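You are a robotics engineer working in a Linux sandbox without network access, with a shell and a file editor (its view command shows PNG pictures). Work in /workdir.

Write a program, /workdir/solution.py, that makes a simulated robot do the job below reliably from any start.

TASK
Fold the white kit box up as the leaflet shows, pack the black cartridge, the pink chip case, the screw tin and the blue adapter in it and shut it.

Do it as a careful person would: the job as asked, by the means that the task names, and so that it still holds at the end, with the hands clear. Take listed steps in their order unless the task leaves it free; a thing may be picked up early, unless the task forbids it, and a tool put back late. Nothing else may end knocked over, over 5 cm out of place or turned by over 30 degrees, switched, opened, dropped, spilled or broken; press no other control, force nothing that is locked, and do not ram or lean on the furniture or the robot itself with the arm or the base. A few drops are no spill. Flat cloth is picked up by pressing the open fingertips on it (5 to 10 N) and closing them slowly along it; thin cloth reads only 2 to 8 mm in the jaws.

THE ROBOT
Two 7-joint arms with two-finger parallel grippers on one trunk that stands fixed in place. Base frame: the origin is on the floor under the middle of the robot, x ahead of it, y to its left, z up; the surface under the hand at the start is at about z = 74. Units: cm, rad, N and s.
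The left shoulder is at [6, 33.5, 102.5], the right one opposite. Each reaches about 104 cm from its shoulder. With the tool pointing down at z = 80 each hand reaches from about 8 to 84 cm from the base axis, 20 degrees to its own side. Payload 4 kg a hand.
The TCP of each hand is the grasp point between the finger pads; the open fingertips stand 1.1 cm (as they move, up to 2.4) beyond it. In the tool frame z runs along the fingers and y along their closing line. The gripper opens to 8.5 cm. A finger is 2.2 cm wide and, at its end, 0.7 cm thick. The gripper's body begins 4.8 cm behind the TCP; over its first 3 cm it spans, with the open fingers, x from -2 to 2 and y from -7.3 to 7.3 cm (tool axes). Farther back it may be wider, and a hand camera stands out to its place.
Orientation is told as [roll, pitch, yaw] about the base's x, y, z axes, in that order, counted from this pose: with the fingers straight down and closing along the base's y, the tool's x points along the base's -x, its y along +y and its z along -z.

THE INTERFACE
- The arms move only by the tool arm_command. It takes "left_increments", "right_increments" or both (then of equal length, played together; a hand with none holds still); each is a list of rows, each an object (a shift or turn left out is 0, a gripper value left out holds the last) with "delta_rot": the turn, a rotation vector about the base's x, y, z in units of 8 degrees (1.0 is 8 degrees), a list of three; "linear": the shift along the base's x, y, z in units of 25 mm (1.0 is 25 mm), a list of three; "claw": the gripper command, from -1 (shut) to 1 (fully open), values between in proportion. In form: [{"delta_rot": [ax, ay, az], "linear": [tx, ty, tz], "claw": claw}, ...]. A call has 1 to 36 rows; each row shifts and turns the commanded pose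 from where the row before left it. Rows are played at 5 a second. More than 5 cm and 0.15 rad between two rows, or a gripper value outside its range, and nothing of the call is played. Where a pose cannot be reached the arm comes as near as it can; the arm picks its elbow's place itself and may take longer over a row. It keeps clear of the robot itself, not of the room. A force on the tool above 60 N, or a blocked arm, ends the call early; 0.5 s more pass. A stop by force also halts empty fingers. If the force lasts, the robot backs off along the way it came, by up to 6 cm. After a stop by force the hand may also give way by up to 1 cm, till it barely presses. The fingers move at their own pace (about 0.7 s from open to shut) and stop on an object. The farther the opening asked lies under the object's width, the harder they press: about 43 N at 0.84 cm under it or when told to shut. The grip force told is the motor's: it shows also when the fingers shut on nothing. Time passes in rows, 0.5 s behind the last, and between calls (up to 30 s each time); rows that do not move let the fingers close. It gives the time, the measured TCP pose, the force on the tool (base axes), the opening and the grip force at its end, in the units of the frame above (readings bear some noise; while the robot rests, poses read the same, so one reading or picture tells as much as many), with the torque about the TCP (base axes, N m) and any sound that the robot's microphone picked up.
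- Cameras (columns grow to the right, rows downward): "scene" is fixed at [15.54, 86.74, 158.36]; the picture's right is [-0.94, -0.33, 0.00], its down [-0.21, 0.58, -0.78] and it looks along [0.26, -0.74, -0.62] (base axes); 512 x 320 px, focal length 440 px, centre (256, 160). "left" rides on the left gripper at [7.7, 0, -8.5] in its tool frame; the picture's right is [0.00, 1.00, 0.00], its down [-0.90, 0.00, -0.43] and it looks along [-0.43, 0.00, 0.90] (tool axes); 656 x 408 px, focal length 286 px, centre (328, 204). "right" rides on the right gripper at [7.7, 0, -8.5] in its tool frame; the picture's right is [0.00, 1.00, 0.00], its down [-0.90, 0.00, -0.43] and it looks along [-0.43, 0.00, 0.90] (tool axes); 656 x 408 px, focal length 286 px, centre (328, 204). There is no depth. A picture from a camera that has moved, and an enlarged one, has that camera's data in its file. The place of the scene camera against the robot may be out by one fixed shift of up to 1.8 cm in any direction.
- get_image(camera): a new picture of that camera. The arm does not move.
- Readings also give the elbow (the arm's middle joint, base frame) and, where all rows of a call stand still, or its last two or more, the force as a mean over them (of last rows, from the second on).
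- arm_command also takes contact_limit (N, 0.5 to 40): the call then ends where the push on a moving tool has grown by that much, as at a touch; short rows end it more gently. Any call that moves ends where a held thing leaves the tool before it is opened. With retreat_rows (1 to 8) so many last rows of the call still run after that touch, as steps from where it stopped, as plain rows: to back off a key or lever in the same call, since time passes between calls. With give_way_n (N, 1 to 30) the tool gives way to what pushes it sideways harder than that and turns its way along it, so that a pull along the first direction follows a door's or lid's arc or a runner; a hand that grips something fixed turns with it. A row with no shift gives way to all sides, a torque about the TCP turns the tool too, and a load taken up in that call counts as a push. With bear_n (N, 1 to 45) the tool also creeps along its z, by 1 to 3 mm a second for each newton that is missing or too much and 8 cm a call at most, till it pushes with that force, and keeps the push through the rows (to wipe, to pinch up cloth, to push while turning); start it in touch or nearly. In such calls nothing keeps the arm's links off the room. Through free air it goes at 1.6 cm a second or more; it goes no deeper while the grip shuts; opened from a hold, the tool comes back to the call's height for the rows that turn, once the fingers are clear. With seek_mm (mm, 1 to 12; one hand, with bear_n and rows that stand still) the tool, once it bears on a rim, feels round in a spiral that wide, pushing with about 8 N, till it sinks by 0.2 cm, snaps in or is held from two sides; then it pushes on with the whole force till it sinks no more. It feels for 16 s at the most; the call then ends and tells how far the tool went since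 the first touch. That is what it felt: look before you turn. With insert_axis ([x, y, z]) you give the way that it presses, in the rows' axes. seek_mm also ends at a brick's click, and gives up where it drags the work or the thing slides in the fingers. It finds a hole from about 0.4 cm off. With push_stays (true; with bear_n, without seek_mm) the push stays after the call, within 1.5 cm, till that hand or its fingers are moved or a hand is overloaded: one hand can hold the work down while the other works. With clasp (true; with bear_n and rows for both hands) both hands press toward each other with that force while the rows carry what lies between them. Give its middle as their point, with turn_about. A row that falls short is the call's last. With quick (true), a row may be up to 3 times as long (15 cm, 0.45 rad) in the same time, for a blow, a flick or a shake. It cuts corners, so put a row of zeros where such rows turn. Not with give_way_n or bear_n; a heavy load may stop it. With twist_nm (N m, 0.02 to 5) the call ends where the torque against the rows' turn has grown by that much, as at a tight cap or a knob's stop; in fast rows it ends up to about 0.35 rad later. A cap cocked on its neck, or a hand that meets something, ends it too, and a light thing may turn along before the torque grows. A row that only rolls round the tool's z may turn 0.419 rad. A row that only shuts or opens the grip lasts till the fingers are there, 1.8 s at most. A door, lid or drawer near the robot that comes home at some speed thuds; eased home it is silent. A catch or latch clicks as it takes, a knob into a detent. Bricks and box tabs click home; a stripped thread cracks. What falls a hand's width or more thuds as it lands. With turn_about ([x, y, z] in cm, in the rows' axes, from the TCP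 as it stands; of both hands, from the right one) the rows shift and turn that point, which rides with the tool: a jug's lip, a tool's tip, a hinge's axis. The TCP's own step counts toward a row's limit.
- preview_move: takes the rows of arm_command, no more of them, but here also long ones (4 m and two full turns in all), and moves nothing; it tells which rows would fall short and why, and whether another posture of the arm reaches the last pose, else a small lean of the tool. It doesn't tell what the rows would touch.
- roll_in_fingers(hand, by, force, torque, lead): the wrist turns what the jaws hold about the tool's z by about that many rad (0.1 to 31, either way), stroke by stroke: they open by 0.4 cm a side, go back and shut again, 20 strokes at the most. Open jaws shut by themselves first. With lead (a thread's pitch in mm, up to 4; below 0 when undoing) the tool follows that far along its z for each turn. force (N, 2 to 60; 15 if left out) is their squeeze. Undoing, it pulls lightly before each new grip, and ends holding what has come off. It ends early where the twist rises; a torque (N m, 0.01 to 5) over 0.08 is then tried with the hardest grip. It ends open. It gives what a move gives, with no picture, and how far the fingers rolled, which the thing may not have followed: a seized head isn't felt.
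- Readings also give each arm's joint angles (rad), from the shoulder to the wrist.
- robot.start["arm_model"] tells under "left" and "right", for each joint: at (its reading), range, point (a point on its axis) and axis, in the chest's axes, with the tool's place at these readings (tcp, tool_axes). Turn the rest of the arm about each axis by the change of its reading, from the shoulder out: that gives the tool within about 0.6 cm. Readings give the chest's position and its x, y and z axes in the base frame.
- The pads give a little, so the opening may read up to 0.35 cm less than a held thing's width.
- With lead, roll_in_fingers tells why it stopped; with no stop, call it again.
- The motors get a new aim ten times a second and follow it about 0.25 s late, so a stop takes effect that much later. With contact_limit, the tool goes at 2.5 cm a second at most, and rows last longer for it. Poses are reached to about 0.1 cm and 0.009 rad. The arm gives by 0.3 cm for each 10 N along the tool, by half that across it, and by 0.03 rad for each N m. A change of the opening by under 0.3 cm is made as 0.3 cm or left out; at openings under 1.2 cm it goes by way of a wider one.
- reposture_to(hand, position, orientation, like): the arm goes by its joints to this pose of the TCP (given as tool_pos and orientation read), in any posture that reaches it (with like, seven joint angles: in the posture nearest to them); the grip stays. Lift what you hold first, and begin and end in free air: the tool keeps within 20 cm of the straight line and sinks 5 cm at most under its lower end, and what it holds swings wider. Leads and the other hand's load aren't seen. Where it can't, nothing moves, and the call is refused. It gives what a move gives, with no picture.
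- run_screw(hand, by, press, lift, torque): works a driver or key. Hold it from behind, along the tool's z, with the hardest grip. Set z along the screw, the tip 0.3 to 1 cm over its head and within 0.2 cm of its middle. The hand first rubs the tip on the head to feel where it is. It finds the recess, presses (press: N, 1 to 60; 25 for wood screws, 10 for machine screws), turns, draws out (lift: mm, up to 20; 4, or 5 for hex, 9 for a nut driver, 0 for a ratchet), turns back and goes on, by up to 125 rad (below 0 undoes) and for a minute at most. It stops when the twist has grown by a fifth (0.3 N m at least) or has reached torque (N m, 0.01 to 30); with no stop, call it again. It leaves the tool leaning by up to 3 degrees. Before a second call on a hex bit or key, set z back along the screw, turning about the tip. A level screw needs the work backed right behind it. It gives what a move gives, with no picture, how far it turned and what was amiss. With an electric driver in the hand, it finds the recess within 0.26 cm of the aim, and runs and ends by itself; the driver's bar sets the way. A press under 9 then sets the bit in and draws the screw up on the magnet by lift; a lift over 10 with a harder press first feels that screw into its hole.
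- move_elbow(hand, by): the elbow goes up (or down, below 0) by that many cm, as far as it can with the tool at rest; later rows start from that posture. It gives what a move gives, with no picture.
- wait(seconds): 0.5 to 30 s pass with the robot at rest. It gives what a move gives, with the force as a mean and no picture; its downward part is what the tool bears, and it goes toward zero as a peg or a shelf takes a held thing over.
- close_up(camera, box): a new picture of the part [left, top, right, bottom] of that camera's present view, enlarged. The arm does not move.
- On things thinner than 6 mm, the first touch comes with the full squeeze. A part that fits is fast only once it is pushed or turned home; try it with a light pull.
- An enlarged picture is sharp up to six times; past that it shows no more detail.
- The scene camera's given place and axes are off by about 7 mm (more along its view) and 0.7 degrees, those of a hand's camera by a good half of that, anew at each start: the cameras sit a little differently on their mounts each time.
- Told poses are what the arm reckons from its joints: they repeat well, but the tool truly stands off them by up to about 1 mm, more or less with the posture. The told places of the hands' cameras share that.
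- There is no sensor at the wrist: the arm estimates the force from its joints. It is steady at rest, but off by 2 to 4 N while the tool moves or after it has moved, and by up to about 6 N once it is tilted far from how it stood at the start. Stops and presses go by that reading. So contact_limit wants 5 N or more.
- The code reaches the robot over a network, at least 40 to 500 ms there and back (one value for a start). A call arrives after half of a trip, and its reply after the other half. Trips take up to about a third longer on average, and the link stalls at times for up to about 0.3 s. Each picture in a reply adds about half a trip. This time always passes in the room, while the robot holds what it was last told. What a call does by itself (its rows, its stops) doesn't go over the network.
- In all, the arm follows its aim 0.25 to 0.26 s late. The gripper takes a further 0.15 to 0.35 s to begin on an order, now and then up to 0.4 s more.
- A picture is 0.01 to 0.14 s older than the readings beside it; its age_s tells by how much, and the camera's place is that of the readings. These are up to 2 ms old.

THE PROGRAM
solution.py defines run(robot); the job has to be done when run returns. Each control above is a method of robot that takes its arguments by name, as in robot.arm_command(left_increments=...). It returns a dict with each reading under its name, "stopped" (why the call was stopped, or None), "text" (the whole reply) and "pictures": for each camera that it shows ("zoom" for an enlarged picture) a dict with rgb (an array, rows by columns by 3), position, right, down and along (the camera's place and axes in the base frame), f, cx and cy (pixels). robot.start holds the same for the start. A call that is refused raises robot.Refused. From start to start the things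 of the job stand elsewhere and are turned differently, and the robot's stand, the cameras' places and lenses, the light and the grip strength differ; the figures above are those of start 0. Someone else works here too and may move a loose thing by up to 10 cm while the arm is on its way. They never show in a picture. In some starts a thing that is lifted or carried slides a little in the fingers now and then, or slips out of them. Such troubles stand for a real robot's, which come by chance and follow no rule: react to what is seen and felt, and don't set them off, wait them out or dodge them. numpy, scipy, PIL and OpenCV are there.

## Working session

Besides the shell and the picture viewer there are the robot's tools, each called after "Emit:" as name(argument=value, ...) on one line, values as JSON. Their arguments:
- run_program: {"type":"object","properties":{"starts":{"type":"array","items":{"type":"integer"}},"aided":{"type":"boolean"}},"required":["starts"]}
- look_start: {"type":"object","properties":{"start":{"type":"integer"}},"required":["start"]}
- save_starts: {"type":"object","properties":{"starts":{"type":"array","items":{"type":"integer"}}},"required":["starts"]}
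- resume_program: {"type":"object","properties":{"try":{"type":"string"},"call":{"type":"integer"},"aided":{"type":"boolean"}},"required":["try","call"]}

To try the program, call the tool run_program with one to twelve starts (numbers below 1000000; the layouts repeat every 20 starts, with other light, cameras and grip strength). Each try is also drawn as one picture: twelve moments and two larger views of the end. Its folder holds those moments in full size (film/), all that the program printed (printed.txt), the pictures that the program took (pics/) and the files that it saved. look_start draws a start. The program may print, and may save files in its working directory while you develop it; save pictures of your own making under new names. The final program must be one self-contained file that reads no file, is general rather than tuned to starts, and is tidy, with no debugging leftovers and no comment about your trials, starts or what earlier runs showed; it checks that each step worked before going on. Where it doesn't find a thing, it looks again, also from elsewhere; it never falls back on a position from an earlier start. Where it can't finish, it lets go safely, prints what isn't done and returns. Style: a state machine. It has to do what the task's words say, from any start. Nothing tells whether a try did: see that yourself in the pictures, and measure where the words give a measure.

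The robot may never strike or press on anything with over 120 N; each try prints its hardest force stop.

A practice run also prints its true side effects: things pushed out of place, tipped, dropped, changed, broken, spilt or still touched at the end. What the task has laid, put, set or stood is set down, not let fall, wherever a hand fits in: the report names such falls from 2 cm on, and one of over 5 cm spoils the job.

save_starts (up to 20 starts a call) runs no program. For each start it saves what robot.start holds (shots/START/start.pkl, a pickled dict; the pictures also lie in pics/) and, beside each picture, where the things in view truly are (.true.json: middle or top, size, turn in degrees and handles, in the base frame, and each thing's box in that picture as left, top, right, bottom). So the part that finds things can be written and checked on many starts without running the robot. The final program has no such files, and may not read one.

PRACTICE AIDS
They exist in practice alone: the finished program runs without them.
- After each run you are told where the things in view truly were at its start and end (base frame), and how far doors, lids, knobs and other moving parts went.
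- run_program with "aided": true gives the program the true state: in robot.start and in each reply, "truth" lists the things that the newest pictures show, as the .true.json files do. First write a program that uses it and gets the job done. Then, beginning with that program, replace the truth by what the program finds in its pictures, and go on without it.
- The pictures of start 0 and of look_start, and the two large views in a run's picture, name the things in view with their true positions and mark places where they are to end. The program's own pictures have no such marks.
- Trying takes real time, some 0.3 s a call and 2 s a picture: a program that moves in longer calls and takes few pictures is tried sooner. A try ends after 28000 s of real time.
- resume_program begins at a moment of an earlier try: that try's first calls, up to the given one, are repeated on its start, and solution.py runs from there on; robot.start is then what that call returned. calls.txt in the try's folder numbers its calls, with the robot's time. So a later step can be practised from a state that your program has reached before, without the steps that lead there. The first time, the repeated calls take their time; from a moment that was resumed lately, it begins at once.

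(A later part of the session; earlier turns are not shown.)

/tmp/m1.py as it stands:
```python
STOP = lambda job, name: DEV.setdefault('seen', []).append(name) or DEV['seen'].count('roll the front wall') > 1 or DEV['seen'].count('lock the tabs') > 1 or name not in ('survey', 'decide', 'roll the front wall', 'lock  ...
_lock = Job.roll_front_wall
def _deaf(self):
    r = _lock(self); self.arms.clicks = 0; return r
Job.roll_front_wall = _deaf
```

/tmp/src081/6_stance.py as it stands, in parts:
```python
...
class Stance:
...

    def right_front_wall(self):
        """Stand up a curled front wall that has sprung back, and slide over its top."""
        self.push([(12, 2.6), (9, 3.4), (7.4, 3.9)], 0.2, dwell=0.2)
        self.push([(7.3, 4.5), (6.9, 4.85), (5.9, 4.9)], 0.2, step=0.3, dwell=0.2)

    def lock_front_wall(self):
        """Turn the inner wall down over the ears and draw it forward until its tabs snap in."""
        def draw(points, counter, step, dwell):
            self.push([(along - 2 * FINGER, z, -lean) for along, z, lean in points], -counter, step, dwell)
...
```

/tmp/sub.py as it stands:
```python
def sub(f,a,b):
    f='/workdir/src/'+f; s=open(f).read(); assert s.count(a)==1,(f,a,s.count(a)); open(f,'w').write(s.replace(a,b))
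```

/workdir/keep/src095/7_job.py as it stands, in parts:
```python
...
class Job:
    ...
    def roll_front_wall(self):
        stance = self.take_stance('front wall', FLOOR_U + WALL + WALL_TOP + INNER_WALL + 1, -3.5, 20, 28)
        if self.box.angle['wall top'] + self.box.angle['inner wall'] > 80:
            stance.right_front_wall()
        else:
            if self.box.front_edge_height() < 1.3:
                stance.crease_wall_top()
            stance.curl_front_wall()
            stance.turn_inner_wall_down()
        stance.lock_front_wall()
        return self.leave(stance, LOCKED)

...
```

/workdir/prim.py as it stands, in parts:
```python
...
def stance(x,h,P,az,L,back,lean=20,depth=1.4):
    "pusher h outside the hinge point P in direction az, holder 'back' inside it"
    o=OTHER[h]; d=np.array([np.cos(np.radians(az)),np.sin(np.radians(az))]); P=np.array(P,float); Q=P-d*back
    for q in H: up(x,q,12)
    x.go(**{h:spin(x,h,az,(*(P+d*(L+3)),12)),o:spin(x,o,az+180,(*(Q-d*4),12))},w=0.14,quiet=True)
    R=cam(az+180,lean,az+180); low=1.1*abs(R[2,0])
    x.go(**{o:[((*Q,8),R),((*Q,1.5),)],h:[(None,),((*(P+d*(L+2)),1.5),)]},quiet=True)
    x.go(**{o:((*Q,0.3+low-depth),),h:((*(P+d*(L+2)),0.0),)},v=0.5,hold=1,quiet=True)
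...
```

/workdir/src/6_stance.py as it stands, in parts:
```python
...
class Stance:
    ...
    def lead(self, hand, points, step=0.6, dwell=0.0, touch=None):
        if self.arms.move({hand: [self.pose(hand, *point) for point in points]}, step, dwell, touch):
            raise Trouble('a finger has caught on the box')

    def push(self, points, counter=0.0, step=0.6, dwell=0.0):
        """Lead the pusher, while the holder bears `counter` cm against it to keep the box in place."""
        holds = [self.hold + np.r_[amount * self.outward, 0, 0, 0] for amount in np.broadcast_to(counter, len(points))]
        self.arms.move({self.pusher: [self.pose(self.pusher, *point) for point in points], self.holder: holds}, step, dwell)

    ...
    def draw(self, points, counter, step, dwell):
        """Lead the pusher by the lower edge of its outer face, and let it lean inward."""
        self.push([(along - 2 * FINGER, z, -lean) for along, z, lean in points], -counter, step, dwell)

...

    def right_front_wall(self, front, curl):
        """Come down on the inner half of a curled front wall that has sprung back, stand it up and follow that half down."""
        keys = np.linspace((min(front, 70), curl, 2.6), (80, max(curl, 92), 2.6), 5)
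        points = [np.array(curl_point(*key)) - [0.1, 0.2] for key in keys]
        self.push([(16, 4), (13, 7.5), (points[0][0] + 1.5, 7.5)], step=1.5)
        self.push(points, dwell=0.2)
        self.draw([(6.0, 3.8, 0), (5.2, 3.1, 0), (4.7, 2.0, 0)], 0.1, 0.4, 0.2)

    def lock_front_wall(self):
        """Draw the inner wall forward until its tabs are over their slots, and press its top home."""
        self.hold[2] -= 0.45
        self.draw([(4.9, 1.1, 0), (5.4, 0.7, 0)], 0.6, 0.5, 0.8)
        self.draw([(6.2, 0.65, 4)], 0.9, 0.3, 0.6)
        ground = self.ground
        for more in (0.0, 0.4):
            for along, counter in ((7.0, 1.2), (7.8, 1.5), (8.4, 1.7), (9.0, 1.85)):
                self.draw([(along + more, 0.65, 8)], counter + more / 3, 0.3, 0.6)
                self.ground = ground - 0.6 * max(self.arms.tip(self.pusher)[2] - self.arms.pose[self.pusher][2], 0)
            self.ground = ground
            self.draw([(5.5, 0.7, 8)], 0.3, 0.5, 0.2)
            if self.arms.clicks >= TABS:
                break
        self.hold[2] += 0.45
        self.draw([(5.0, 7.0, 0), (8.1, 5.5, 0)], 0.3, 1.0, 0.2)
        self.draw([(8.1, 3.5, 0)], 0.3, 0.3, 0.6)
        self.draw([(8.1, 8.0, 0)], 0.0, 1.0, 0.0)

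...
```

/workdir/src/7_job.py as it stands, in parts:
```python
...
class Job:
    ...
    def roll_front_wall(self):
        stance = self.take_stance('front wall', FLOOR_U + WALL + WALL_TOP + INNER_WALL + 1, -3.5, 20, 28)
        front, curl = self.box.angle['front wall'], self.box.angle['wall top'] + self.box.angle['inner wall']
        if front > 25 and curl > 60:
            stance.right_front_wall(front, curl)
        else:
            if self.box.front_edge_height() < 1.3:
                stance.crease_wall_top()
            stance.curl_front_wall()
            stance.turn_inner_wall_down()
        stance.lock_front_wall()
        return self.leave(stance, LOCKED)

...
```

```bash
cd /workdir && cut -c1-150 runs/102_start129/log.txt | tail -n +9
```

```text
#9 L[-9.6 -0.1 7.52|1 1 2] R[4.6 0.1 0.58|-5 -5 30] 
#10 L[-5.8 -0.1 4.71|-2 2 10] R[4.6 0.1 0.58|-4 -5 30]  SL=91 SR=90 fl=111 F=78 T=63 I=50
#11 L[-3.4 -0.4 3.97|-4 3 31] R[4.6 0.1 0.58|-5 -5 30]  SL=92 SR=87 fl=114 F=85 T=48 I=67
#12 L[-3.2 -0.4 3.79|2 6 47] R[4.6 0.2 0.58|-12 -8 38]  F=89 T=37 I=79
#13 L[-3.1 -0.4 3.65|15 -1 40] R[4.6 0.1 0.60|-17 -8 40]  I=81
#14 L[-3.2 -0.4 3.58|27 -4 34] R[4.7 0.2 0.60|-20 -9 40]  T=35
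#15 L[-3.0 -0.3 3.36|1 2 1] R[5.0 0.2 0.70|-0 -1 1]  SL=88 fl=88 F=80 T=55 I=69   ! ['stopped in row 8 (left hand): the force on the tool passed its l
!!  a move was stopped (stopped in row 8 (left hand): the force on the tool passed its limit at 64 N (the readings are from after the stop); the comma
== survey None #15 t=355
#16 L[-3.2 -0.4 24.10|-1 -0 0|j7 126] R[5.0 0.3 23.90|-2 1 0|j7 -46]  SL=85 SR=85 fl=83 F=52 I=54
#17 L[-15.9 29.4 24.11|-0 -0 -1|j7 148] R[-6.3 -9.3 23.83|0 -0 1|j7 105] 
#20 L[8.4 31.2 24.03|-0 1 0|j7 149] R[16.1 0.2 23.87|-1 -0 1|j7 133] 
#23 L[-4.6 34.2 24.07|-1 1 1|j7 -99] R[6.0 -8.5 23.83|-1 -1 0|j7 -114] 
#24 L[-4.6 34.2 24.04|-1 1 1|j7 -99] R[6.0 -8.5 23.83|-0 -1 0|j7 -114] 
#27 L[3.7 34.1 24.11|0 -0 1|j7 -18] R[13.3 -4.6 23.83|1 -0 1|j7 -38] 
   ~survey #29 36.1s q0.81 box(44.3 -12.1 -13.6) fl=89/83 F=54/52 screw(52.0 -35.3 -0) sight bl,pi,sc,bl,
== roll the front wall None #29 t=382
```

```bash
cd /workdir && python3 - <<'E'
exec(open('/tmp/sub.py').read())
s=open('/workdir/src/6_stance.py').read()
a=s.index('    def right_front_wall(self, front, curl):'); b=s.index('    def lock_front_wall(self')
s=s[:a]+'''    def right_front_wall(self):
        """Stand up a curled front wall that has sprung back, flatten its top and follow its inner half down."""
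        self.lead(self.pusher, [(12, 2.6), (9.3, 3.5, 10), (8.3, 4.0, 22)], dwell=0.2)
        self.lead(self.pusher, [(8.0, 4.7, 22), (7.5, 5.3, 22), (6.4, 5.45, 22)], 0.3, 0.2, touch=9)
        self.push([(6.0, 4.7, 12), (5.9, 4.2, 0)], 0.1, step=0.3, dwell=0.8)
        self.draw([(7.0, 4.3, 0), (6.0, 4.0, 0), (5.2, 3.3, 0), (4.7, 2.0, 0)], 0.1, 0.4, 0.2)

'''+s[b:]
open('/workdir/src/6_stance.py','w').write(s)
sub('7_job.py','''        front, curl = self.box.angle['front wall'], self.box.angle['wall top'] + self.box.angle['inner wall']
        if front > 25 and curl > 60:
            stance.right_front_wall(front, curl)
''','''        if self.box.angle['wall top'] + self.box.angle['inner wall'] > 80:
            stance.right_front_wall()
''')
E
python3 v/resm.py /tmp/m1.py 'roll the front wall' 099_start129:48 090_start1039:148
```

```text
099_start129 48
090_start1039 148
```

Emit:
resume_program(try="099_start129", call=149, aided=true)

```text
start 129: the program ran to its end; ended at 446 s after 59 calls; force stops 0; side effects: none; picture: runs/103_start129/film.png
truly, at the start (base frame, cm): white kit box middle [37.9, -13.0, 74.1], turned -102.0 degrees; black cartridge middle [34.7, 15.0, 74.9], turned -150.0 degrees; white kit box inside top [38.0, -13.1, 74.3], turned -102.0 degrees; pink chip case middle [55.5, 3.3, 75.0], turned -135.0 degrees; screw tin middle [51.9, -35.4, 75.0], turned -144.0 degrees; blue adapter middle [29.5, -32.4, 74.8], turned 1.0 degrees; joystick cover middle [44.5, -48.0, 76.3], turned -88.0 degrees; white kit box left side middle [40.2, -2.5, 74.1], turned to 0.0 degrees (shut 90.0, open 0.0); white kit box left back ear middle [49.5, -4.5, 74.1], turned to 0.0 degrees (shut 90.0, open 0.0); white kit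 box left front ear middle [30.6, -0.4, 74.1], turned to -0.0 degrees (shut 90.0, open 0.0); fire button middle [32.5, -50.9, 75.4], turned -90.0 degrees; fire button middle [32.5, -44.5, 75.4], turned -90.0 degrees; white kit box left lid wing middle [58.4, -7.5, 74.1], turned to 0.0 degrees (shut 90.0, open 0.0); joystick base middle [43.0, -68.0, 75.0], turned -90.0 degrees; white kit box back wall middle [47.2, -15.1, 74.1], turned to -0.0 degrees (shut 90.0, open 0.0); leaflet middle [71.4, -68.0, 87.3], turned -90.0 degrees
truly, at the end (base frame, cm): white kit box middle [43.7, -11.3, 74.1], turned -107.0 degrees; black cartridge middle [34.7, 15.0, 74.9], turned -150.0 degrees; white kit box inside top [43.8, -11.4, 74.3], turned -107.0 degrees; pink chip case middle [55.5, 3.3, 75.0], turned -135.0 degrees; screw tin middle [51.9, -35.4, 75.0], turned -144.0 degrees; blue adapter middle [29.5, -32.4, 74.8], turned 1.0 degrees; white kit box wall top middle [36.9, -9.2, 78.5], turned to 87.0 degrees (shut 90.0, open 0.0); white kit box front wall middle [36.6, -9.1, 76.3], turned to 89.3 degrees (shut 90.0, open 0.0); white kit box inner wall middle [37.3, -9.3, 76.4], turned to 92.0 degrees (shut 90.0, open 0.0); white kit box left back ear middle [52.7, -7.6, 76.3], turned to 80.8 degrees (shut 90.0, open 0.0); white kit box right back ear middle [49.0, -19.6, 76.3], turned to 78.8 degrees (shut 90.0, open 0.0); white kit box right front ear middle [35.1, -14.9, 76.3], turned to 89.5 degrees (shut 90.0, open 0.0); white kit box left front ear middle [38.7, -3.5, 76.3], turned to 89.5 degrees (shut 90.0, open 0.0); white kit box back wall middle [52.8, -14.2, 74.2], turned to 0.1 degrees (shut 90.0, open 0.0); white kit box right side middle [41.1, -19.6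, 76.3], turned to 89.0 degrees (shut 90.0, open 0.0); white kit box left side middle [46.3, -3.0, 76.3], turned to 89.0 degrees (shut 90.0, open 0.0)
truly, parts that move: white kit box left side turns from 90 (shut) to 0 (open) degrees: 0 at the start, 0 to 89.1 on the way, 89 at the end; white kit box left back ear turns from 90 (shut) to 0 (open) degrees: 0 at the start, 0 to 80.9 on the way, 80.8 at the end; white kit box left front ear turns from 90 (shut) to 0 (open) degrees: -0 at the start, -0 to 94.5 on the way, 89.5 at the end; white kit box left lid wing turns from 90 (shut) to 0 (open) degrees: 0 at the start, 0 to 0.1 on the way, 0.1 at the end; white kit box back wall turns from 90 (shut) to 0 (open) degrees: -0 at the start, -0 to 0.8 on the way, 0.1 at the end; white kit box right back ear turns from 90 (shut) to 0 (open) degrees: 78.9 at the start, 78.8 to 78.9 on the way, 78.8 at the end; white kit box lid turns from 90 (shut) to 0 (open) degrees: -0.1 at the start, -0.3 to -0.1 on the way, -0.1 at the end; white kit box right lid wing turns from 90 (shut) to 0 (open) degrees: -0 at the start, -0 to -0 on the way, -0 at the end
calls 59 clock 445.9
```

```bash
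cd /workdir && cut -c1-150 runs/103_start129/log.txt | tail -n +9
```

```text
#9 L[-9.3 -0.0 3.58|-1 -0 1]  SL=84 SR=84 fl=88 F=79
#10 L[-7.5 -0.0 5.14|-3 -0 1]  F=76 I=52
#11 L[-6.7 -0.1 4.90|-1 -0 12] R[4.6 0.2 0.60|-2 -3 29]  fl=94 F=83 T=61 I=44
#12 L[-3.5 0.0 2.00|0 3 3] R[4.6 0.2 0.60|-5 -3 30]  SL=89 SR=89 fl=89 F=86 T=69 I=76
#13 L[-4.2 0.0 0.67|1 0 -1] R[4.6 0.2 0.61|-13 -6 39]  F=88 T=78 I=84
#14 L[-4.6 0.0 0.84|7 1 1] R[4.7 0.2 0.60|-16 -7 40]  I=90
#15 L[-4.9 0.1 0.94|12 -1 -1] R[4.7 0.3 0.60|-20 -7 40]  T=72 I=101
#16 L[-5.4 0.1 1.01|19 -1 -2] R[4.9 0.3 0.61|-22 -7 40]  F=90 T=74 I=106
#17 L[-5.4 0.1 1.02|26 -1 -2] R[5.0 0.4 0.61|-22 -6 39] 
#18 L[-5.4 0.2 1.02|32 -1 -2] R[5.2 0.5 0.61|-23 -5 39] 
#19 L[-4.3 0.1 0.84|-1 1 -0] R[5.2 0.5 0.56|-2 -1 34]  T=78 I=101
#20 L[-5.4 0.1 0.85|9 -2 -0] R[5.2 0.5 0.60|-14 -3 38] 
#21 L[-5.4 0.1 0.95|18 -2 -1] R[5.2 0.5 0.62|-19 -3 40] 
#22 L[-5.5 0.2 0.88|27 -2 -2] R[5.2 0.6 0.62|-22 -3 41]  box(44.6 -11.8 0.1 y-15)
#23 L[-5.6 0.4 1.00|34 0 -2] R[5.3 0.7 0.63|-23 -3 40] 
#24 L[-4.3 0.1 0.84|-0 1 1] R[5.3 0.7 0.55|0 2 34] 
#25 L[-6.8 0.0 5.45|-1 -1 0] R[5.3 0.7 0.56|2 3 26] 
#26 L[-6.7 -0.0 4.57|-3 3 22] R[5.3 0.7 0.56|2 3 25]  fl=91 T=86 I=93   ! ['heard: click, click']
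#27 L[-6.8 0.1 7.90|-2 -1 -1] R[5.3 0.6 0.56|6 4 24] 
#28 L[-6.8 0.0 11.95|-1 1 -0|j7 118] R[4.5 0.1 12.08|-1 -1 1|j7 -48]  box(44.1 -11.8 0.1 y-15)
#29 L[-18.5 0.1 14.87|1 0 -0|w8.51 0N|j7 107] R[4.5 0.2 15.00|0 1 3|w8.51 0N|j7 -59] 
#31 get_image  fr=90
   ~look #31 8.5s q0.87 box(44.1 -11.8 -15.0) SL=90/89 SR=90/89 fl=90/90 F=89/89 T=88/86 I=91/93 screw(52.0 -35.3 0) sight bl,pi,sc,bl,
== lock the tabs None #31 t=388
#32 L[-12.8 -0.0 11.85|0 -1 2|j7 114] R[4.5 0.1 12.00|0 2 2|j7 -61] 
   ~look #34 0.5s q0.89 box(44.1 -11.8 -15.0) sight pi,bl,
#35 L[-13.1 0.0 11.06|-0 -1 1|j7 113] R[4.4 0.0 5.48|-0 1 2] 
#36 L[-13.2 -0.0 7.02|1 1 -1] R[4.5 0.1 1.44|-1 0 2] 
#37 R[4.5 0.1 0.60|-5 -4 30] 
   ~look #39 0.3s q0.83 box(44.2 -11.9 -15.1) sight 
#40 L[-3.4 -0.1 2.09|-0 0 1] R[4.5 0.2 0.60|-4 -4 31] 
#41 L[-4.4 -0.1 0.84|-1 1 0] R[4.6 0.2 0.57|-12 -6 40] 
#42 L[-5.0 -0.0 0.93|2 -0 1] R[4.9 0.4 0.58|-14 -5 39]  box(44.6 -11.7 0.1 y-15)
#43 L[-5.2 0.0 0.89|9 -3 0] R[5.0 0.4 0.58|-17 -5 40] 
#44 L[-5.2 0.1 0.93|21 -3 -0] R[4.9 0.5 0.61|-22 -5 42] 
#45 L[-5.3 0.3 0.93|27 -1 0] R[5.0 0.5 0.60|-23 -4 41] 
#46 L[-5.4 0.4 1.00|31 0 0] R[5.2 0.6 0.60|-22 -4 40] 
#47 L[-4.4 -0.0 0.91|-1 1 0] R[5.2 0.6 0.56|-1 -1 35] 
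#48 L[-5.4 0.0 0.93|13 -2 -0] R[5.2 0.6 0.58|-14 -2 38] 
#49 L[-5.4 0.1 0.97|24 -4 1] R[5.2 0.7 0.59|-19 -2 39]  box(44.4 -11.3 0.2 y-16)
#50 L[-5.6 0.2 0.97|31 -3 1] R[5.1 0.7 0.62|-22 -3 40] 
#51 L[-5.7 0.4 1.06|36 -1 1] R[5.3 0.8 0.61|-22 -2 40] 
#52 L[-4.5 -0.1 0.92|0 1 2] R[5.3 0.8 0.56|1 3 33] 
#53 L[-7.1 -0.1 5.56|-1 1 1] R[5.3 0.8 0.57|2 4 25] 
#54 L[-7.0 -0.1 4.57|-5 6 21] R[5.3 0.8 0.57|3 4 24] 
#55 L[-7.0 -0.1 8.04|1 -1 -0] R[5.3 0.7 0.56|7 5 23] 
#56 L[-7.1 -0.1 12.02|1 -0 -1|j7 120] R[4.5 0.1 11.99|-0 1 0|j7 -49]  box(43.7 -11.3 0.1 y-17)
#57 L[-13.1 -0.1 14.97|-0 2 -3|w8.51 0N|j7 114] R[4.5 0.1 15.02|-1 1 2|w8.51 0N|j7 -60] 
   ~look #59 8.5s q0.88 box(43.7 -11.3 -17.4) sight bl,pi,sc,bl,
== lock the tabs None #59 t=446
```

```bash
cd /workdir && ./build final && wc -l solution.py && cat solution.py | head -500
```

```text
2149 solution.py
"""Fold the flat kit box, pack its four parts and shut it.

Lengths are in cm, angles in degrees, heights above the table. The box frame has its origin
in the middle of the box's floor, u toward the lid and v to the left of that.

A hand's pose is (x, y, z, azimuth, lean, gap): where its fingertips are, the direction in which
its camera stands out, how far its body leans that way, and how far the fingers are open.
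"""
from contextlib import suppress
from itertools import product

import cv2
import numpy as np
from scipy.spatial.transform import Rotation

TABLE = 74.0
HANDS = ('left', 'right')
SIDE = {'left': 1, 'right': -1}
OTHER = {'left': 'right', 'right': 'left'}


class Trouble(Exception):
    """A step did not go as it should."""


class Slip(Trouble):
    """Something has left the fingers."""


def sin(degrees):
    return np.sin(np.radians(degrees))


def cos(degrees):
    return np.cos(np.radians(degrees))


def heading(degrees):
    return np.stack([cos(degrees), sin(degrees)], -1)


def bearing(vector):
    return np.degrees(np.arctan2(vector[..., 1], vector[..., 0]))


def wrap(degrees, period=360):
    return (degrees + period / 2) % period - period / 2


def length(vector):
    return np.linalg.norm(vector, axis=-1)


def placed(pose, points):
    """Points of the frame (x, y, turn) in the base frame; any further coordinate stays."""
    pose, points = np.asarray(pose, float), np.asarray(points, float)
    c, s = cos(pose[..., 2]), sin(pose[..., 2])
    u, v = points[..., 0], points[..., 1]
    x, y = pose[..., 0] + c * u - s * v, pose[..., 1] + s * u + c * v
    rest = [np.broadcast_to(points[..., k], x.shape) for k in range(2, points.shape[-1])]
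    return np.stack([x, y] + rest, -1)


def local(pose, points):
    """Base-frame points (x, y) in the frame (x, y, turn)."""
    pose = np.asarray(pose, float)
    offset = np.asarray(points, float)[..., :2] - pose[..., :2]
    return placed(pose * [0, 0, -1], offset)


# ------------------------------------------------------------------------------------ the arms

FINGER = 1.1            # half the width of a finger
FULL_GAP = 8.5
TIP_TO_WRIST = 33.35
UPPER_ARM, FOREARM = 42.1, 31.4
SHOULDER = {hand: np.array([6.0, 33.5 * SIDE[hand], 102.5 - TABLE]) for hand in HANDS}
TOOL_DOWN = np.diag([-1.0, 1.0, -1.0])
CAMERA = np.array([7.7, 0.0, -8.5])                         # in the tool's frame
USUAL_SHOULDER = (-0.4, 0.55, -1.0)                         # the first three joints
ELBOW_SWING = np.array([-0.55, 0, -1, 0, 0.75, 0, -0.6])    # how the joints turn as an elbow swings outward


def tool_axes(azimuth, lean):
    c, s, cl, sl = cos(azimuth), sin(azimuth), cos(lean), sin(lean)
    return np.array([[cl * c, s, -sl * c], [cl * s, -c, -sl * s], [-sl, 0.0, -cl]])


def tip_beyond_tcp(gap):
    return np.sqrt(5.75 ** 2 - (gap / 2 - 0.56) ** 2) - 3.32


def tool_up(pose):
    azimuth, lean = pose[..., 3], pose[..., 4]
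    return np.stack([sin(lean) * cos(azimuth), sin(lean) * sin(azimuth), cos(lean)], -1)


def camera_of(pose):
    return pose[:3] + tool_axes(pose[3], pose[4]) @ (CAMERA - [0, 0, tip_beyond_tcp(pose[5])])


def wrist_of(pose):
    return pose[..., :3] + TIP_TO_WRIST * tool_up(pose)


def elbow_of(hand, pose):
    """Where the elbow settles for a pose: above the line to the wrist and a little outward."""
    span = wrist_of(pose) - SHOULDER[hand]
    distance = length(span)[..., None]
    along = span / distance
    foot = np.minimum((distance ** 2 + UPPER_ARM ** 2 - FOREARM ** 2) / (2 * distance), UPPER_ARM)
    out = np.array([0.0, 0.3 * SIDE[hand], 1.0])
    out = out - (along @ out)[..., None] * along
    return SHOULDER[hand] + foot * along + np.sqrt(UPPER_ARM ** 2 - foot ** 2) * out / length(out)[..., None]


def strain(hand, pose):
    """0 for a pose that the arm takes with ease; it grows as the arm nears its limits."""
    wrist = wrist_of(pose)
    distance = length(wrist - SHOULDER[hand])
    forearm = elbow_of(hand, pose) - wrist
    bend = np.degrees(np.arccos(np.clip(np.sum(forearm * tool_up(pose), -1) / length(forearm), -1, 1)))
    excess = [distance - 69.5, 27.5 - distance, (bend - 106) / 3, 15 - length(wrist[..., :2])]
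    return np.maximum(excess, 0).sum(0)


def room_between(poses):
    """How near the middle lines of the two arms come to each other, with the hands in these poses."""
    joints = {hand: (SHOULDER[hand], elbow_of(hand, pose), wrist_of(pose), pose[..., :3]) for hand, pose in poses.items()}
    rooms = []
    for hand, (_, elbow, wrist, _) in joints.items():
        other = joints[OTHER[hand]]
        for point, (start, end) in product((wrist, (wrist + elbow) / 2), zip(other, other[1:])):
            share = np.sum((point - start) * (end - start), -1) / length(end - start) ** 2
            rooms.append(length(point - start - np.clip(share, 0, 1)[..., None] * (end - start)))
    return np.min(rooms, 0)


def roll_room(hand, pose):
    """How far the hand is from the end of its roll, where its camera points at the elbow."""
    return np.abs(wrap(pose[..., 3] - bearing(elbow_of(hand, pose) - wrist_of(pose))))


def within_reach(hand, pose):
    """The pose, drawn toward the shoulder at the same height if it lies too far out."""
    span = wrist_of(pose) - SHOULDER[hand]
    share = min(np.sqrt(72 ** 2 - span[2] ** 2) / length(span[:2]), 1)
    return pose + np.r_[(share - 1) * span[:2], 0, 0, 0, 0]


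def altered(pose, **values):
    pose = np.array(pose, float)
    for key, value in values.items():
        pose[('x', 'y', 'z', 'azimuth', 'lean', 'gap').index(key)] = value
    return pose


class Arms:
    """Moves the fingertips along straight lines and keeps track of what has been commanded."""

    def __init__(self, robot):
        self.robot = robot
        self.reading = robot.start
        self.pose, self.sent = {}, {}
        self.missed = {hand: [] for hand in HANDS}      # poses at which a hand fell short
        self.clicks = 0
        for hand in HANDS:
            self.adopt_reading(hand, min(self.gap(hand), FULL_GAP))

    def gap(self, hand):
        return float(self.reading[hand + '_grip_width'])

    def force(self, hand):
        return np.array(self.reading[hand + '_force'], float)

    def tcp(self, hand):
        axes = Rotation.from_euler('xyz', self.reading[hand + '_orientation']).as_matrix() @ TOOL_DOWN
        return np.array(self.reading[hand + '_tool_pos']) - [0, 0, TABLE], axes

    def tip(self, hand):
        point, axes = self.tcp(hand)
        return point + axes[:, 2] * tip_beyond_tcp(self.gap(hand))

    def strain(self, hand, pose):
        """A pose's strain, and more of it near where this hand has fallen short before."""
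        offsets = [length(wrist_of(pose) - wrist_of(missed)) + 0.05 * np.abs(wrap(pose[..., 3] - missed[3]))
                   for missed in self.missed[hand]]
        return strain(hand, pose) + sum(5 * np.maximum(1 - offset / 14, 0) for offset in offsets)

    def adopt_reading(self, hand, gap):
        point, axes = self.sent[hand] = self.tcp(hand)
        azimuth = np.degrees(np.arctan2(axes[0, 1], -axes[1, 1]))
        lean = np.degrees(np.arcsin(-axes[2, 0]))
        self.pose[hand] = np.r_[point + axes[:, 2] * tip_beyond_tcp(gap), azimuth, lean, gap]

    def row_to(self, hand, pose):
        axes = tool_axes(pose[3], pose[4])
        point = pose[:3] - axes[:, 2] * tip_beyond_tcp(pose[5])
        last_point, last_axes = self.sent[hand]
        self.pose[hand], self.sent[hand] = pose, (point, axes)
        turn = np.degrees(Rotation.from_matrix(axes @ last_axes.T).as_rotvec())
        return {'linear': ((point - last_point) / 2.5).tolist(), 'delta_rot': (turn / 8).tolist(),
                'claw': float(np.clip(2 * pose[5] / FULL_GAP - 1, -1, 1))}

    def move(self, paths, step=3.0, dwell=0.0, touch=None, turn=8.0, exact=True):
        """Lead each hand through its list of poses, by `step` cm and `turn` degrees a row.

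        The lists are played together. With `touch` (N) the move ends at a contact and returns True.
        Unless it has to be `exact`, it may also end where a hand falls short of a pose.
        """
        last = {hand: self.pose[hand] for hand in paths}
        track = []
        for index in range(max(len(path) for path in paths.values())):
            change = {}
            for hand, path in paths.items():
                change[hand] = np.array(path[min(index, len(path) - 1)], float) - last[hand]
                change[hand][3] = wrap(change[hand][3])
            count = max(max(length(c[:3]) / step, length(c[3:5]) / turn, 1) for c in change.values())
            count = int(np.ceil(count - 1e-6))
            track += [{hand: last[hand] + change[hand] * k / count for hand in paths} for k in range(1, count + 1)]
            last = track[-1]
        track += [last] * int(round(5 * dwell))
        options = {'contact_limit': touch} if touch else {}
        for first in range(0, len(track), 36):
            rows = {hand + '_increments': [self.row_to(hand, poses[hand]) for poses in track[first:first + 36]]
                    for hand in paths}
            if self.play(rows, options, exact):
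                return True
        return False

    def play(self, rows, options, exact):
        hands = [hand for hand in HANDS if hand + '_increments' in rows]
        try:
            self.reading = self.robot.arm_command(**rows, **options)
        except self.robot.Refused as refusal:
            for hand in hands:
                self.adopt_reading(hand, self.pose[hand][5])
            raise Trouble(f'a move was refused ({refusal})')
        text, stopped = self.reading['text'], self.reading['stopped']
        self.clicks += sum(line.count('click') for line in text.splitlines() if line.startswith('heard'))
        short = [hand for hand in hands if f'{hand} hand out of reach' in text]
        for hand in hands if stopped or short else ():
            self.adopt_reading(hand, self.pose[hand][5])
        if short and exact:
            self.missed[short[0]].append(self.pose[short[0]])
            raise Trouble(f'the {short[0]} hand could not reach its pose')
        if stopped and not options:
            raise (Slip if 'left the tool' in stopped else Trouble)(f'a move was stopped ({stopped})')
        return bool(stopped or short)

    def lower(self, goals, touch=10):
        """Go down slowly to these poses, at which nothing should touch the hands."""
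        if self.move({hand: [goal] for hand, goal in goals.items()}, step=0.5, dwell=0.2, touch=touch):
            raise Trouble('a hand met something on its way down')

    def set_gap(self, hand, gap):
        self.move({hand: [altered(self.pose[hand], gap=gap)]}, dwell=0.8)

    def lift(self, height, hands=HANDS):
        """Draw the hands straight up; one after the other where the arms are in each other's way."""
        for group in [hands] + 2 * [[hand] for hand in hands]:
            low = [hand for hand in group if self.pose[hand][2] < height - 0.3]
            if low:
                self.move({hand: [altered(self.pose[hand], z=height)] for hand in low}, step=3.0, exact=False)
                self.catch_up(low)
        if min(self.pose[hand][2] for hand in hands) < 7:
            raise Trouble('a hand cannot be lifted clear')

    def catch_up(self, hands):
        """Go on from where these free hands are, if that is not where they were sent."""
        for hand in hands:
            if length(self.tcp(hand)[0] - self.sent[hand][0]) > 0.3:
                self.adopt_reading(hand, self.pose[hand][5])

    def reposture(self, hand, joints):
        """Bring an arm into the posture nearest to these joint angles, with its hand ending where it is."""
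        with suppress(self.robot.Refused):
            self.reading = self.robot.reposture_to(hand=hand, position=self.reading[hand + '_tool_pos'],
                                                   orientation=self.reading[hand + '_orientation'], like=joints.tolist())
            self.adopt_reading(hand, self.pose[hand][5])

    def swing_elbow_out(self, hand):
        """Take an elbow that points inward out of the other arm's way."""
        joints = np.array(self.reading[hand + '_joint angles'])
        if joints[2] > -0.25:
            self.reposture(hand, joints + (joints[2] + 0.6) * ELBOW_SWING)

    def turn_shoulder_forward(self, hand):
        """Turn round a shoulder that is bent over backward, which leaves its first joint too little room."""
        joints = np.array(self.reading[hand + '_joint angles'])
        if joints[1] < 0 and abs(joints[0]) > np.pi / 2:
            self.reposture(hand, np.r_[USUAL_SHOULDER, joints[3:]])

    def last_joint(self, hand, goal, turn):
        """The angle that the hand's last joint will have when it has gone to a pose with this turn."""
        elbow = np.array(self.reading[hand + '_elbow']) - [0, 0, TABLE]
        swing = wrap(bearing(elbow_of(hand, goal) - wrist_of(goal)) - bearing(elbow - wrist_of(self.pose[hand])))
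        return np.degrees(self.reading[hand + '_joint angles'][6]) - SIDE[hand] * (turn - swing)

    def roll_to(self, hand, goal):
        """The turn that brings the hand to a pose without passing the end of its last joint."""
        turn = wrap(goal[3] - self.pose[hand][3])
        joint = self.last_joint(hand, goal, turn)
        return turn - SIDE[hand] * (wrap(joint - 12) + 12 - joint)

    def waiting_pose(self, hand, poses, height):
        """An easy pose for this hand that leaves the other one room to go through these poses."""
        now, side = self.pose[hand], SIDE[hand]
        aside = max(np.max(side * np.array(poses)[:, 1]) + 32, side * now[1], 10)
        pose = altered(now, x=np.clip(now[0], 36, 52), y=side * aside, z=max(now[2], height), lean=0)
        joint = self.last_joint(hand, pose, 0)
        return altered(pose, azimuth=now[3] + side * (joint - np.clip(joint, -120, 120)))

    def make_way(self, hand, poses):
        """Take the other hand out of the way if this one would come near it in these poses."""
        other = OTHER[hand]
        goal = self.waiting_pose(other, poses, self.pose[other][2])
        if abs(goal[1] - self.pose[other][1]) > 3:
            self.move({other: [goal]}, step=4.4)

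    def travel(self, goals, height, middle):
        """Bring the hands over to new poses at a safe height, turning them on their own sides.

        `middle` is the y that divides these sides. A hand without a goal waits on its side.
        """
        self.lift(height)
        goals = {hand: within_reach(hand, np.array(goal, float)) for hand, goal in goals.items()}
        paths = {}
        for hand in HANDS:
            now, side = self.pose[hand], SIDE[hand]
            goal = goals[hand] if hand in goals else self.waiting_pose(hand, [(0, middle), goals[OTHER[hand]][:2]], height)
            turn = self.roll_to(hand, goal)
            start, end = (np.array([np.clip(pose[0], 36, 56), side * max(side * middle + 22, side * pose[1]),
                                    max(pose[2], height), now[3] + turned, 0, goal[5]])
                          for pose, turned in ((now, np.clip(turn, -15, 15)), (goal, turn)))
            near = abs(turn) < 20 and length(goal[:2] - now[:2]) < 8
            paths[hand] = [] if near else list(np.linspace(start, end, 4)) if hand in goals else [goal]
            paths[hand] += [goal]
        self.move(paths, step=4.4, dwell=0.2, exact=False)
        self.catch_up(HANDS)
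        if any(length(self.pose[hand][:3] - goal[:3]) > 1 or abs(wrap(self.pose[hand][3] - goal[3])) > 10
               for hand, goal in goals.items()):
            self.move({hand: [path[-1]] for hand, path in paths.items()}, dwell=0.2)
# ------------------------------------------------------------------------------------- the box

CARD = 0.3              # thickness of the card
WALL = 4.3              # from a wall's foot crease to its top crease
FLOOR_U, FLOOR_V = 7.41, 8.65
SIDE_HEIGHT = 4.35
EAR_U = 7.06
WALL_TOP, INNER_WALL = 0.69, 4.15
LID, LID_V = 13.81, 8.22
FLAP = 3.44
FLAP_U = FLOOR_U + WALL + LID
FRONT_RIM = (-7.06, 4.6)    # u and height of the finished front wall's top
TABS = 2                    # of the front wall; each clicks as it goes into its slot


def mirrored(outline):
    return [(u, -v) for u, v in outline[::-1]]


def symmetric(outline):
    return outline + mirrored(outline)


def make_panels():
    """name: (parent, point on its crease, crease axis, outline), all as they lie in the flat blank."""
    panels = {
        'floor': (None, (0, 0), (0, 1), symmetric([(7.41, 8.65), (-7.41, 8.65)])),
        'front wall': ('floor', (-7.41, 0), (0, 1), symmetric([(-7.41, 8.9), (-11.71, 8.9)])),
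        'wall top': ('front wall', (-11.71, 0), (0, 1), symmetric([(-11.71, 8.45), (-12.4, 8.45)])),
        'inner wall': ('wall top', (-12.4, 0), (0, 1), symmetric([(-12.4, 8.45), (-16.55, 8.2)])),
        'back wall': ('floor', (7.41, 0), (0, -1), symmetric([(11.71, 8.72), (7.41, 8.72)])),
        'lid': ('back wall', (11.71, 0), (0, -1), symmetric([(25.52, 8.25), (11.71, 8.25)])),
        'lid flap': ('lid', (25.52, 0), (0, -1), symmetric([(28.95, 6.6), (25.52, 7.8)]))}
    for side in HANDS:
        sign = SIDE[side]
        flip = list if sign > 0 else mirrored
        panels[side + ' side'] = ('floor', (0, sign * FLOOR_V), (sign, 0),
                                  flip([(-7.06, 8.65), (7.06, 8.65), (7.06, 13.0), (-7.06, 13.0)]))
        panels[side + ' front ear'] = (side + ' side', (-EAR_U, 0), (0, 1), flip(
            [(-7.06, 9.0), (-7.06, 12.85), (-10.7, 12.85), (-12.7, 11.85), (-12.7, 9.0)]))
        panels[side + ' back ear'] = (side + ' side', (EAR_U, 0), (0, -1), flip(
            [(7.06, 9.0), (12.15, 9.0), (12.15, 11.85), (10.15, 12.85), (7.06, 12.85)]))
        panels[side + ' lid wing'] = ('lid', (0, sign * LID_V), (sign, 0), flip(
            [(12.35, 8.22), (24.95, 8.22), (23.55, 11.72), (16.3, 11.72), (14.0, 10.5), (13.1, 9.75), (12.5, 8.95)]))
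    return panels


PANELS = make_panels()
CREASES = list(PANELS)[1:]
LOCKED = {'left side': 90, 'right side': 90, 'left front ear': 90, 'right front ear': 90,
          'front wall': 89, 'wall top': 88, 'inner wall': 91}
SHUT = {'back wall': 89, 'lid': 92}
RAISED = {'back wall': 46, 'lid': 42, 'lid flap': 31}      # where the creases of the standing lid spring back to


def panel_frames(angle):
    """name: (rotation, shift) that take a panel from its place in the blank to its place in the box."""
    frames = {}
    for name, (parent, point, axis, _) in PANELS.items():
        outer, shift = frames[parent] if parent else (np.eye(3), np.array([0, 0, CARD / 2]))
        cross = np.array([[0, 0, axis[1]], [0, 0, -axis[0]], [-axis[1], axis[0], 0]])
        turn = np.eye(3) + sin(angle[name]) * cross + (1 - cos(angle[name])) * cross @ cross
        point = np.array([*point, 0.0])
        frames[name] = outer @ turn, shift + outer @ (point - turn @ point)
    return frames


def along_path(corners, spacing):
    """Points on the straight lines through these corners, at most `spacing` apart."""
    corners = np.asarray(corners, float)
    legs = [np.linspace(a, b, int(length((b - a)[:3]) / spacing) + 1, endpoint=False) for a, b in zip(corners, corners[1:])]
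    return np.concatenate(legs + [corners[-1:]])


class Box:
    """What is known of the box: its pose (x, y, turn) and the angle of each crease."""

    def __init__(self, pose=None, angle=()):
        self.pose = pose
        self.angle = {**dict.fromkeys(PANELS, 0.0), **dict(angle)}

    def points(self):
        """Points on the edges of all panels, in the box frame."""
        return np.concatenate([along_path(PANELS[name][3] + PANELS[name][3][:1], 0.8) @ turn[:, :2].T + shift
                               for name, (turn, shift) in panel_frames(self.angle).items()])

    def top(self):
        return self.points()[:, 2].max()

    def holds(self, part):
        return bool(self.front_locked() and np.all(np.abs(local(self.pose, part)) < [6.5, 8]))

    def front_edge_height(self):
        slopes = np.cumsum([self.angle[name] for name in ('front wall', 'wall top', 'inner wall')])
        return sin(slopes) @ [WALL, WALL_TOP, INNER_WALL] + 4 * (slopes[-1] > 90)

    def front_locked(self):
        return self.angle['front wall'] > 80 and self.angle['wall top'] + self.angle['inner wall'] > 165

    def lid_down(self):
        return self.angle['back wall'] + self.angle['lid'] < 30

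    def flap_tucked(self):
        return self.angle['back wall'] + self.angle['lid'] > 168

    def is_shut(self):
        return self.angle['back wall'] + self.angle['lid'] > 179


def lid_point(back, lid, reach):
    """(u, z) on the lid's outer face, `reach` from its crease, at these angles of back wall and lid."""
    crease = np.array([FLOOR_U, CARD / 2]) + WALL * heading(back)
    return crease + reach * heading(back + lid) + CARD / 2 * heading(back + lid - 90)


def flap_edge(back, lid, flap):
    """(u, z) of the flap's outer edge, at these angles of back wall, lid and flap."""
    slopes = np.cumsum([back, lid, flap])
    return np.dot([WALL, LID, FLAP], heading(slopes)) + [FLOOR_U, CARD / 2] + CARD / 2 * heading(slopes[-1] - 90)


def curl_point(front, curl, reach):
    """(-u, z) of a finger's lower edge that bears on the inner wall, `reach` from its crease.

    `front` is the front wall's angle, and `curl` how much further the inner wall is turned.
    """
    inner = front + curl
    crease = (np.array([FLOOR_U, CARD / 2]) + WALL * heading(front)
              + WALL_TOP * heading(front + min(90, 0.7 * curl)) + CARD / 2 * heading(inner - 90))
    point, edge = crease + reach * heading(inner), crease + INNER_WALL * heading(inner)
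    return max(point[0], edge[0]), point[1]


# The parts: width (across which they are gripped), length, height, and their place (u, v) in the box.
PARTS = {'black cartridge': ((4.6, 5.8, 1.8), (-2.5, 3.0)),
         'pink chip case': ((3.8, 5.6, 2.0), (3.4, -3.5)),
         'screw tin': ((4.4, 4.4, 2.1), (3.5, 3.1)),
         'blue adapter': ((3.4, 5.4, 1.7), (-2.8, -3.6))}
ROUND_PART = 'screw tin'
GRIP_HEIGHT = 0.5       # of the fingertips above a part's foot


# -------------------------------------------------------------------------------------- seeing

WOOD = (0.26, -0.40)    # usual log(red / green) and log(blue / green) of the table top
WORKPLACE = (57, 0), (45, 58)   # middle and half size of the part of the table that is searched
MARK_SPACING = 0.9      # of the marks along the box's edges
COLOURS = ('wood', 'pale', 'pink', 'maybe pink', 'red', 'blue')
TIN_RIM = 2.1 * heading(np.arange(0, 360, 10.0))
# The other parts' tops: half its length and width, its colour, and the same for its label.
TOPS = {'black cartridge': ((2.9, 2.3), None, (1.75, 1.95), 'red'),
        'pink chip case': ((2.8, 1.9), 'maybe pink', (1.15, 1.57), 'pale'),
        'blue adapter': ((2.1, 1.68), 'blue', (1.12, 1.37), 'pale')}


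def ramp(value, zero, one):
    return np.clip((value - zero) / (one - zero), 0, 1)
```

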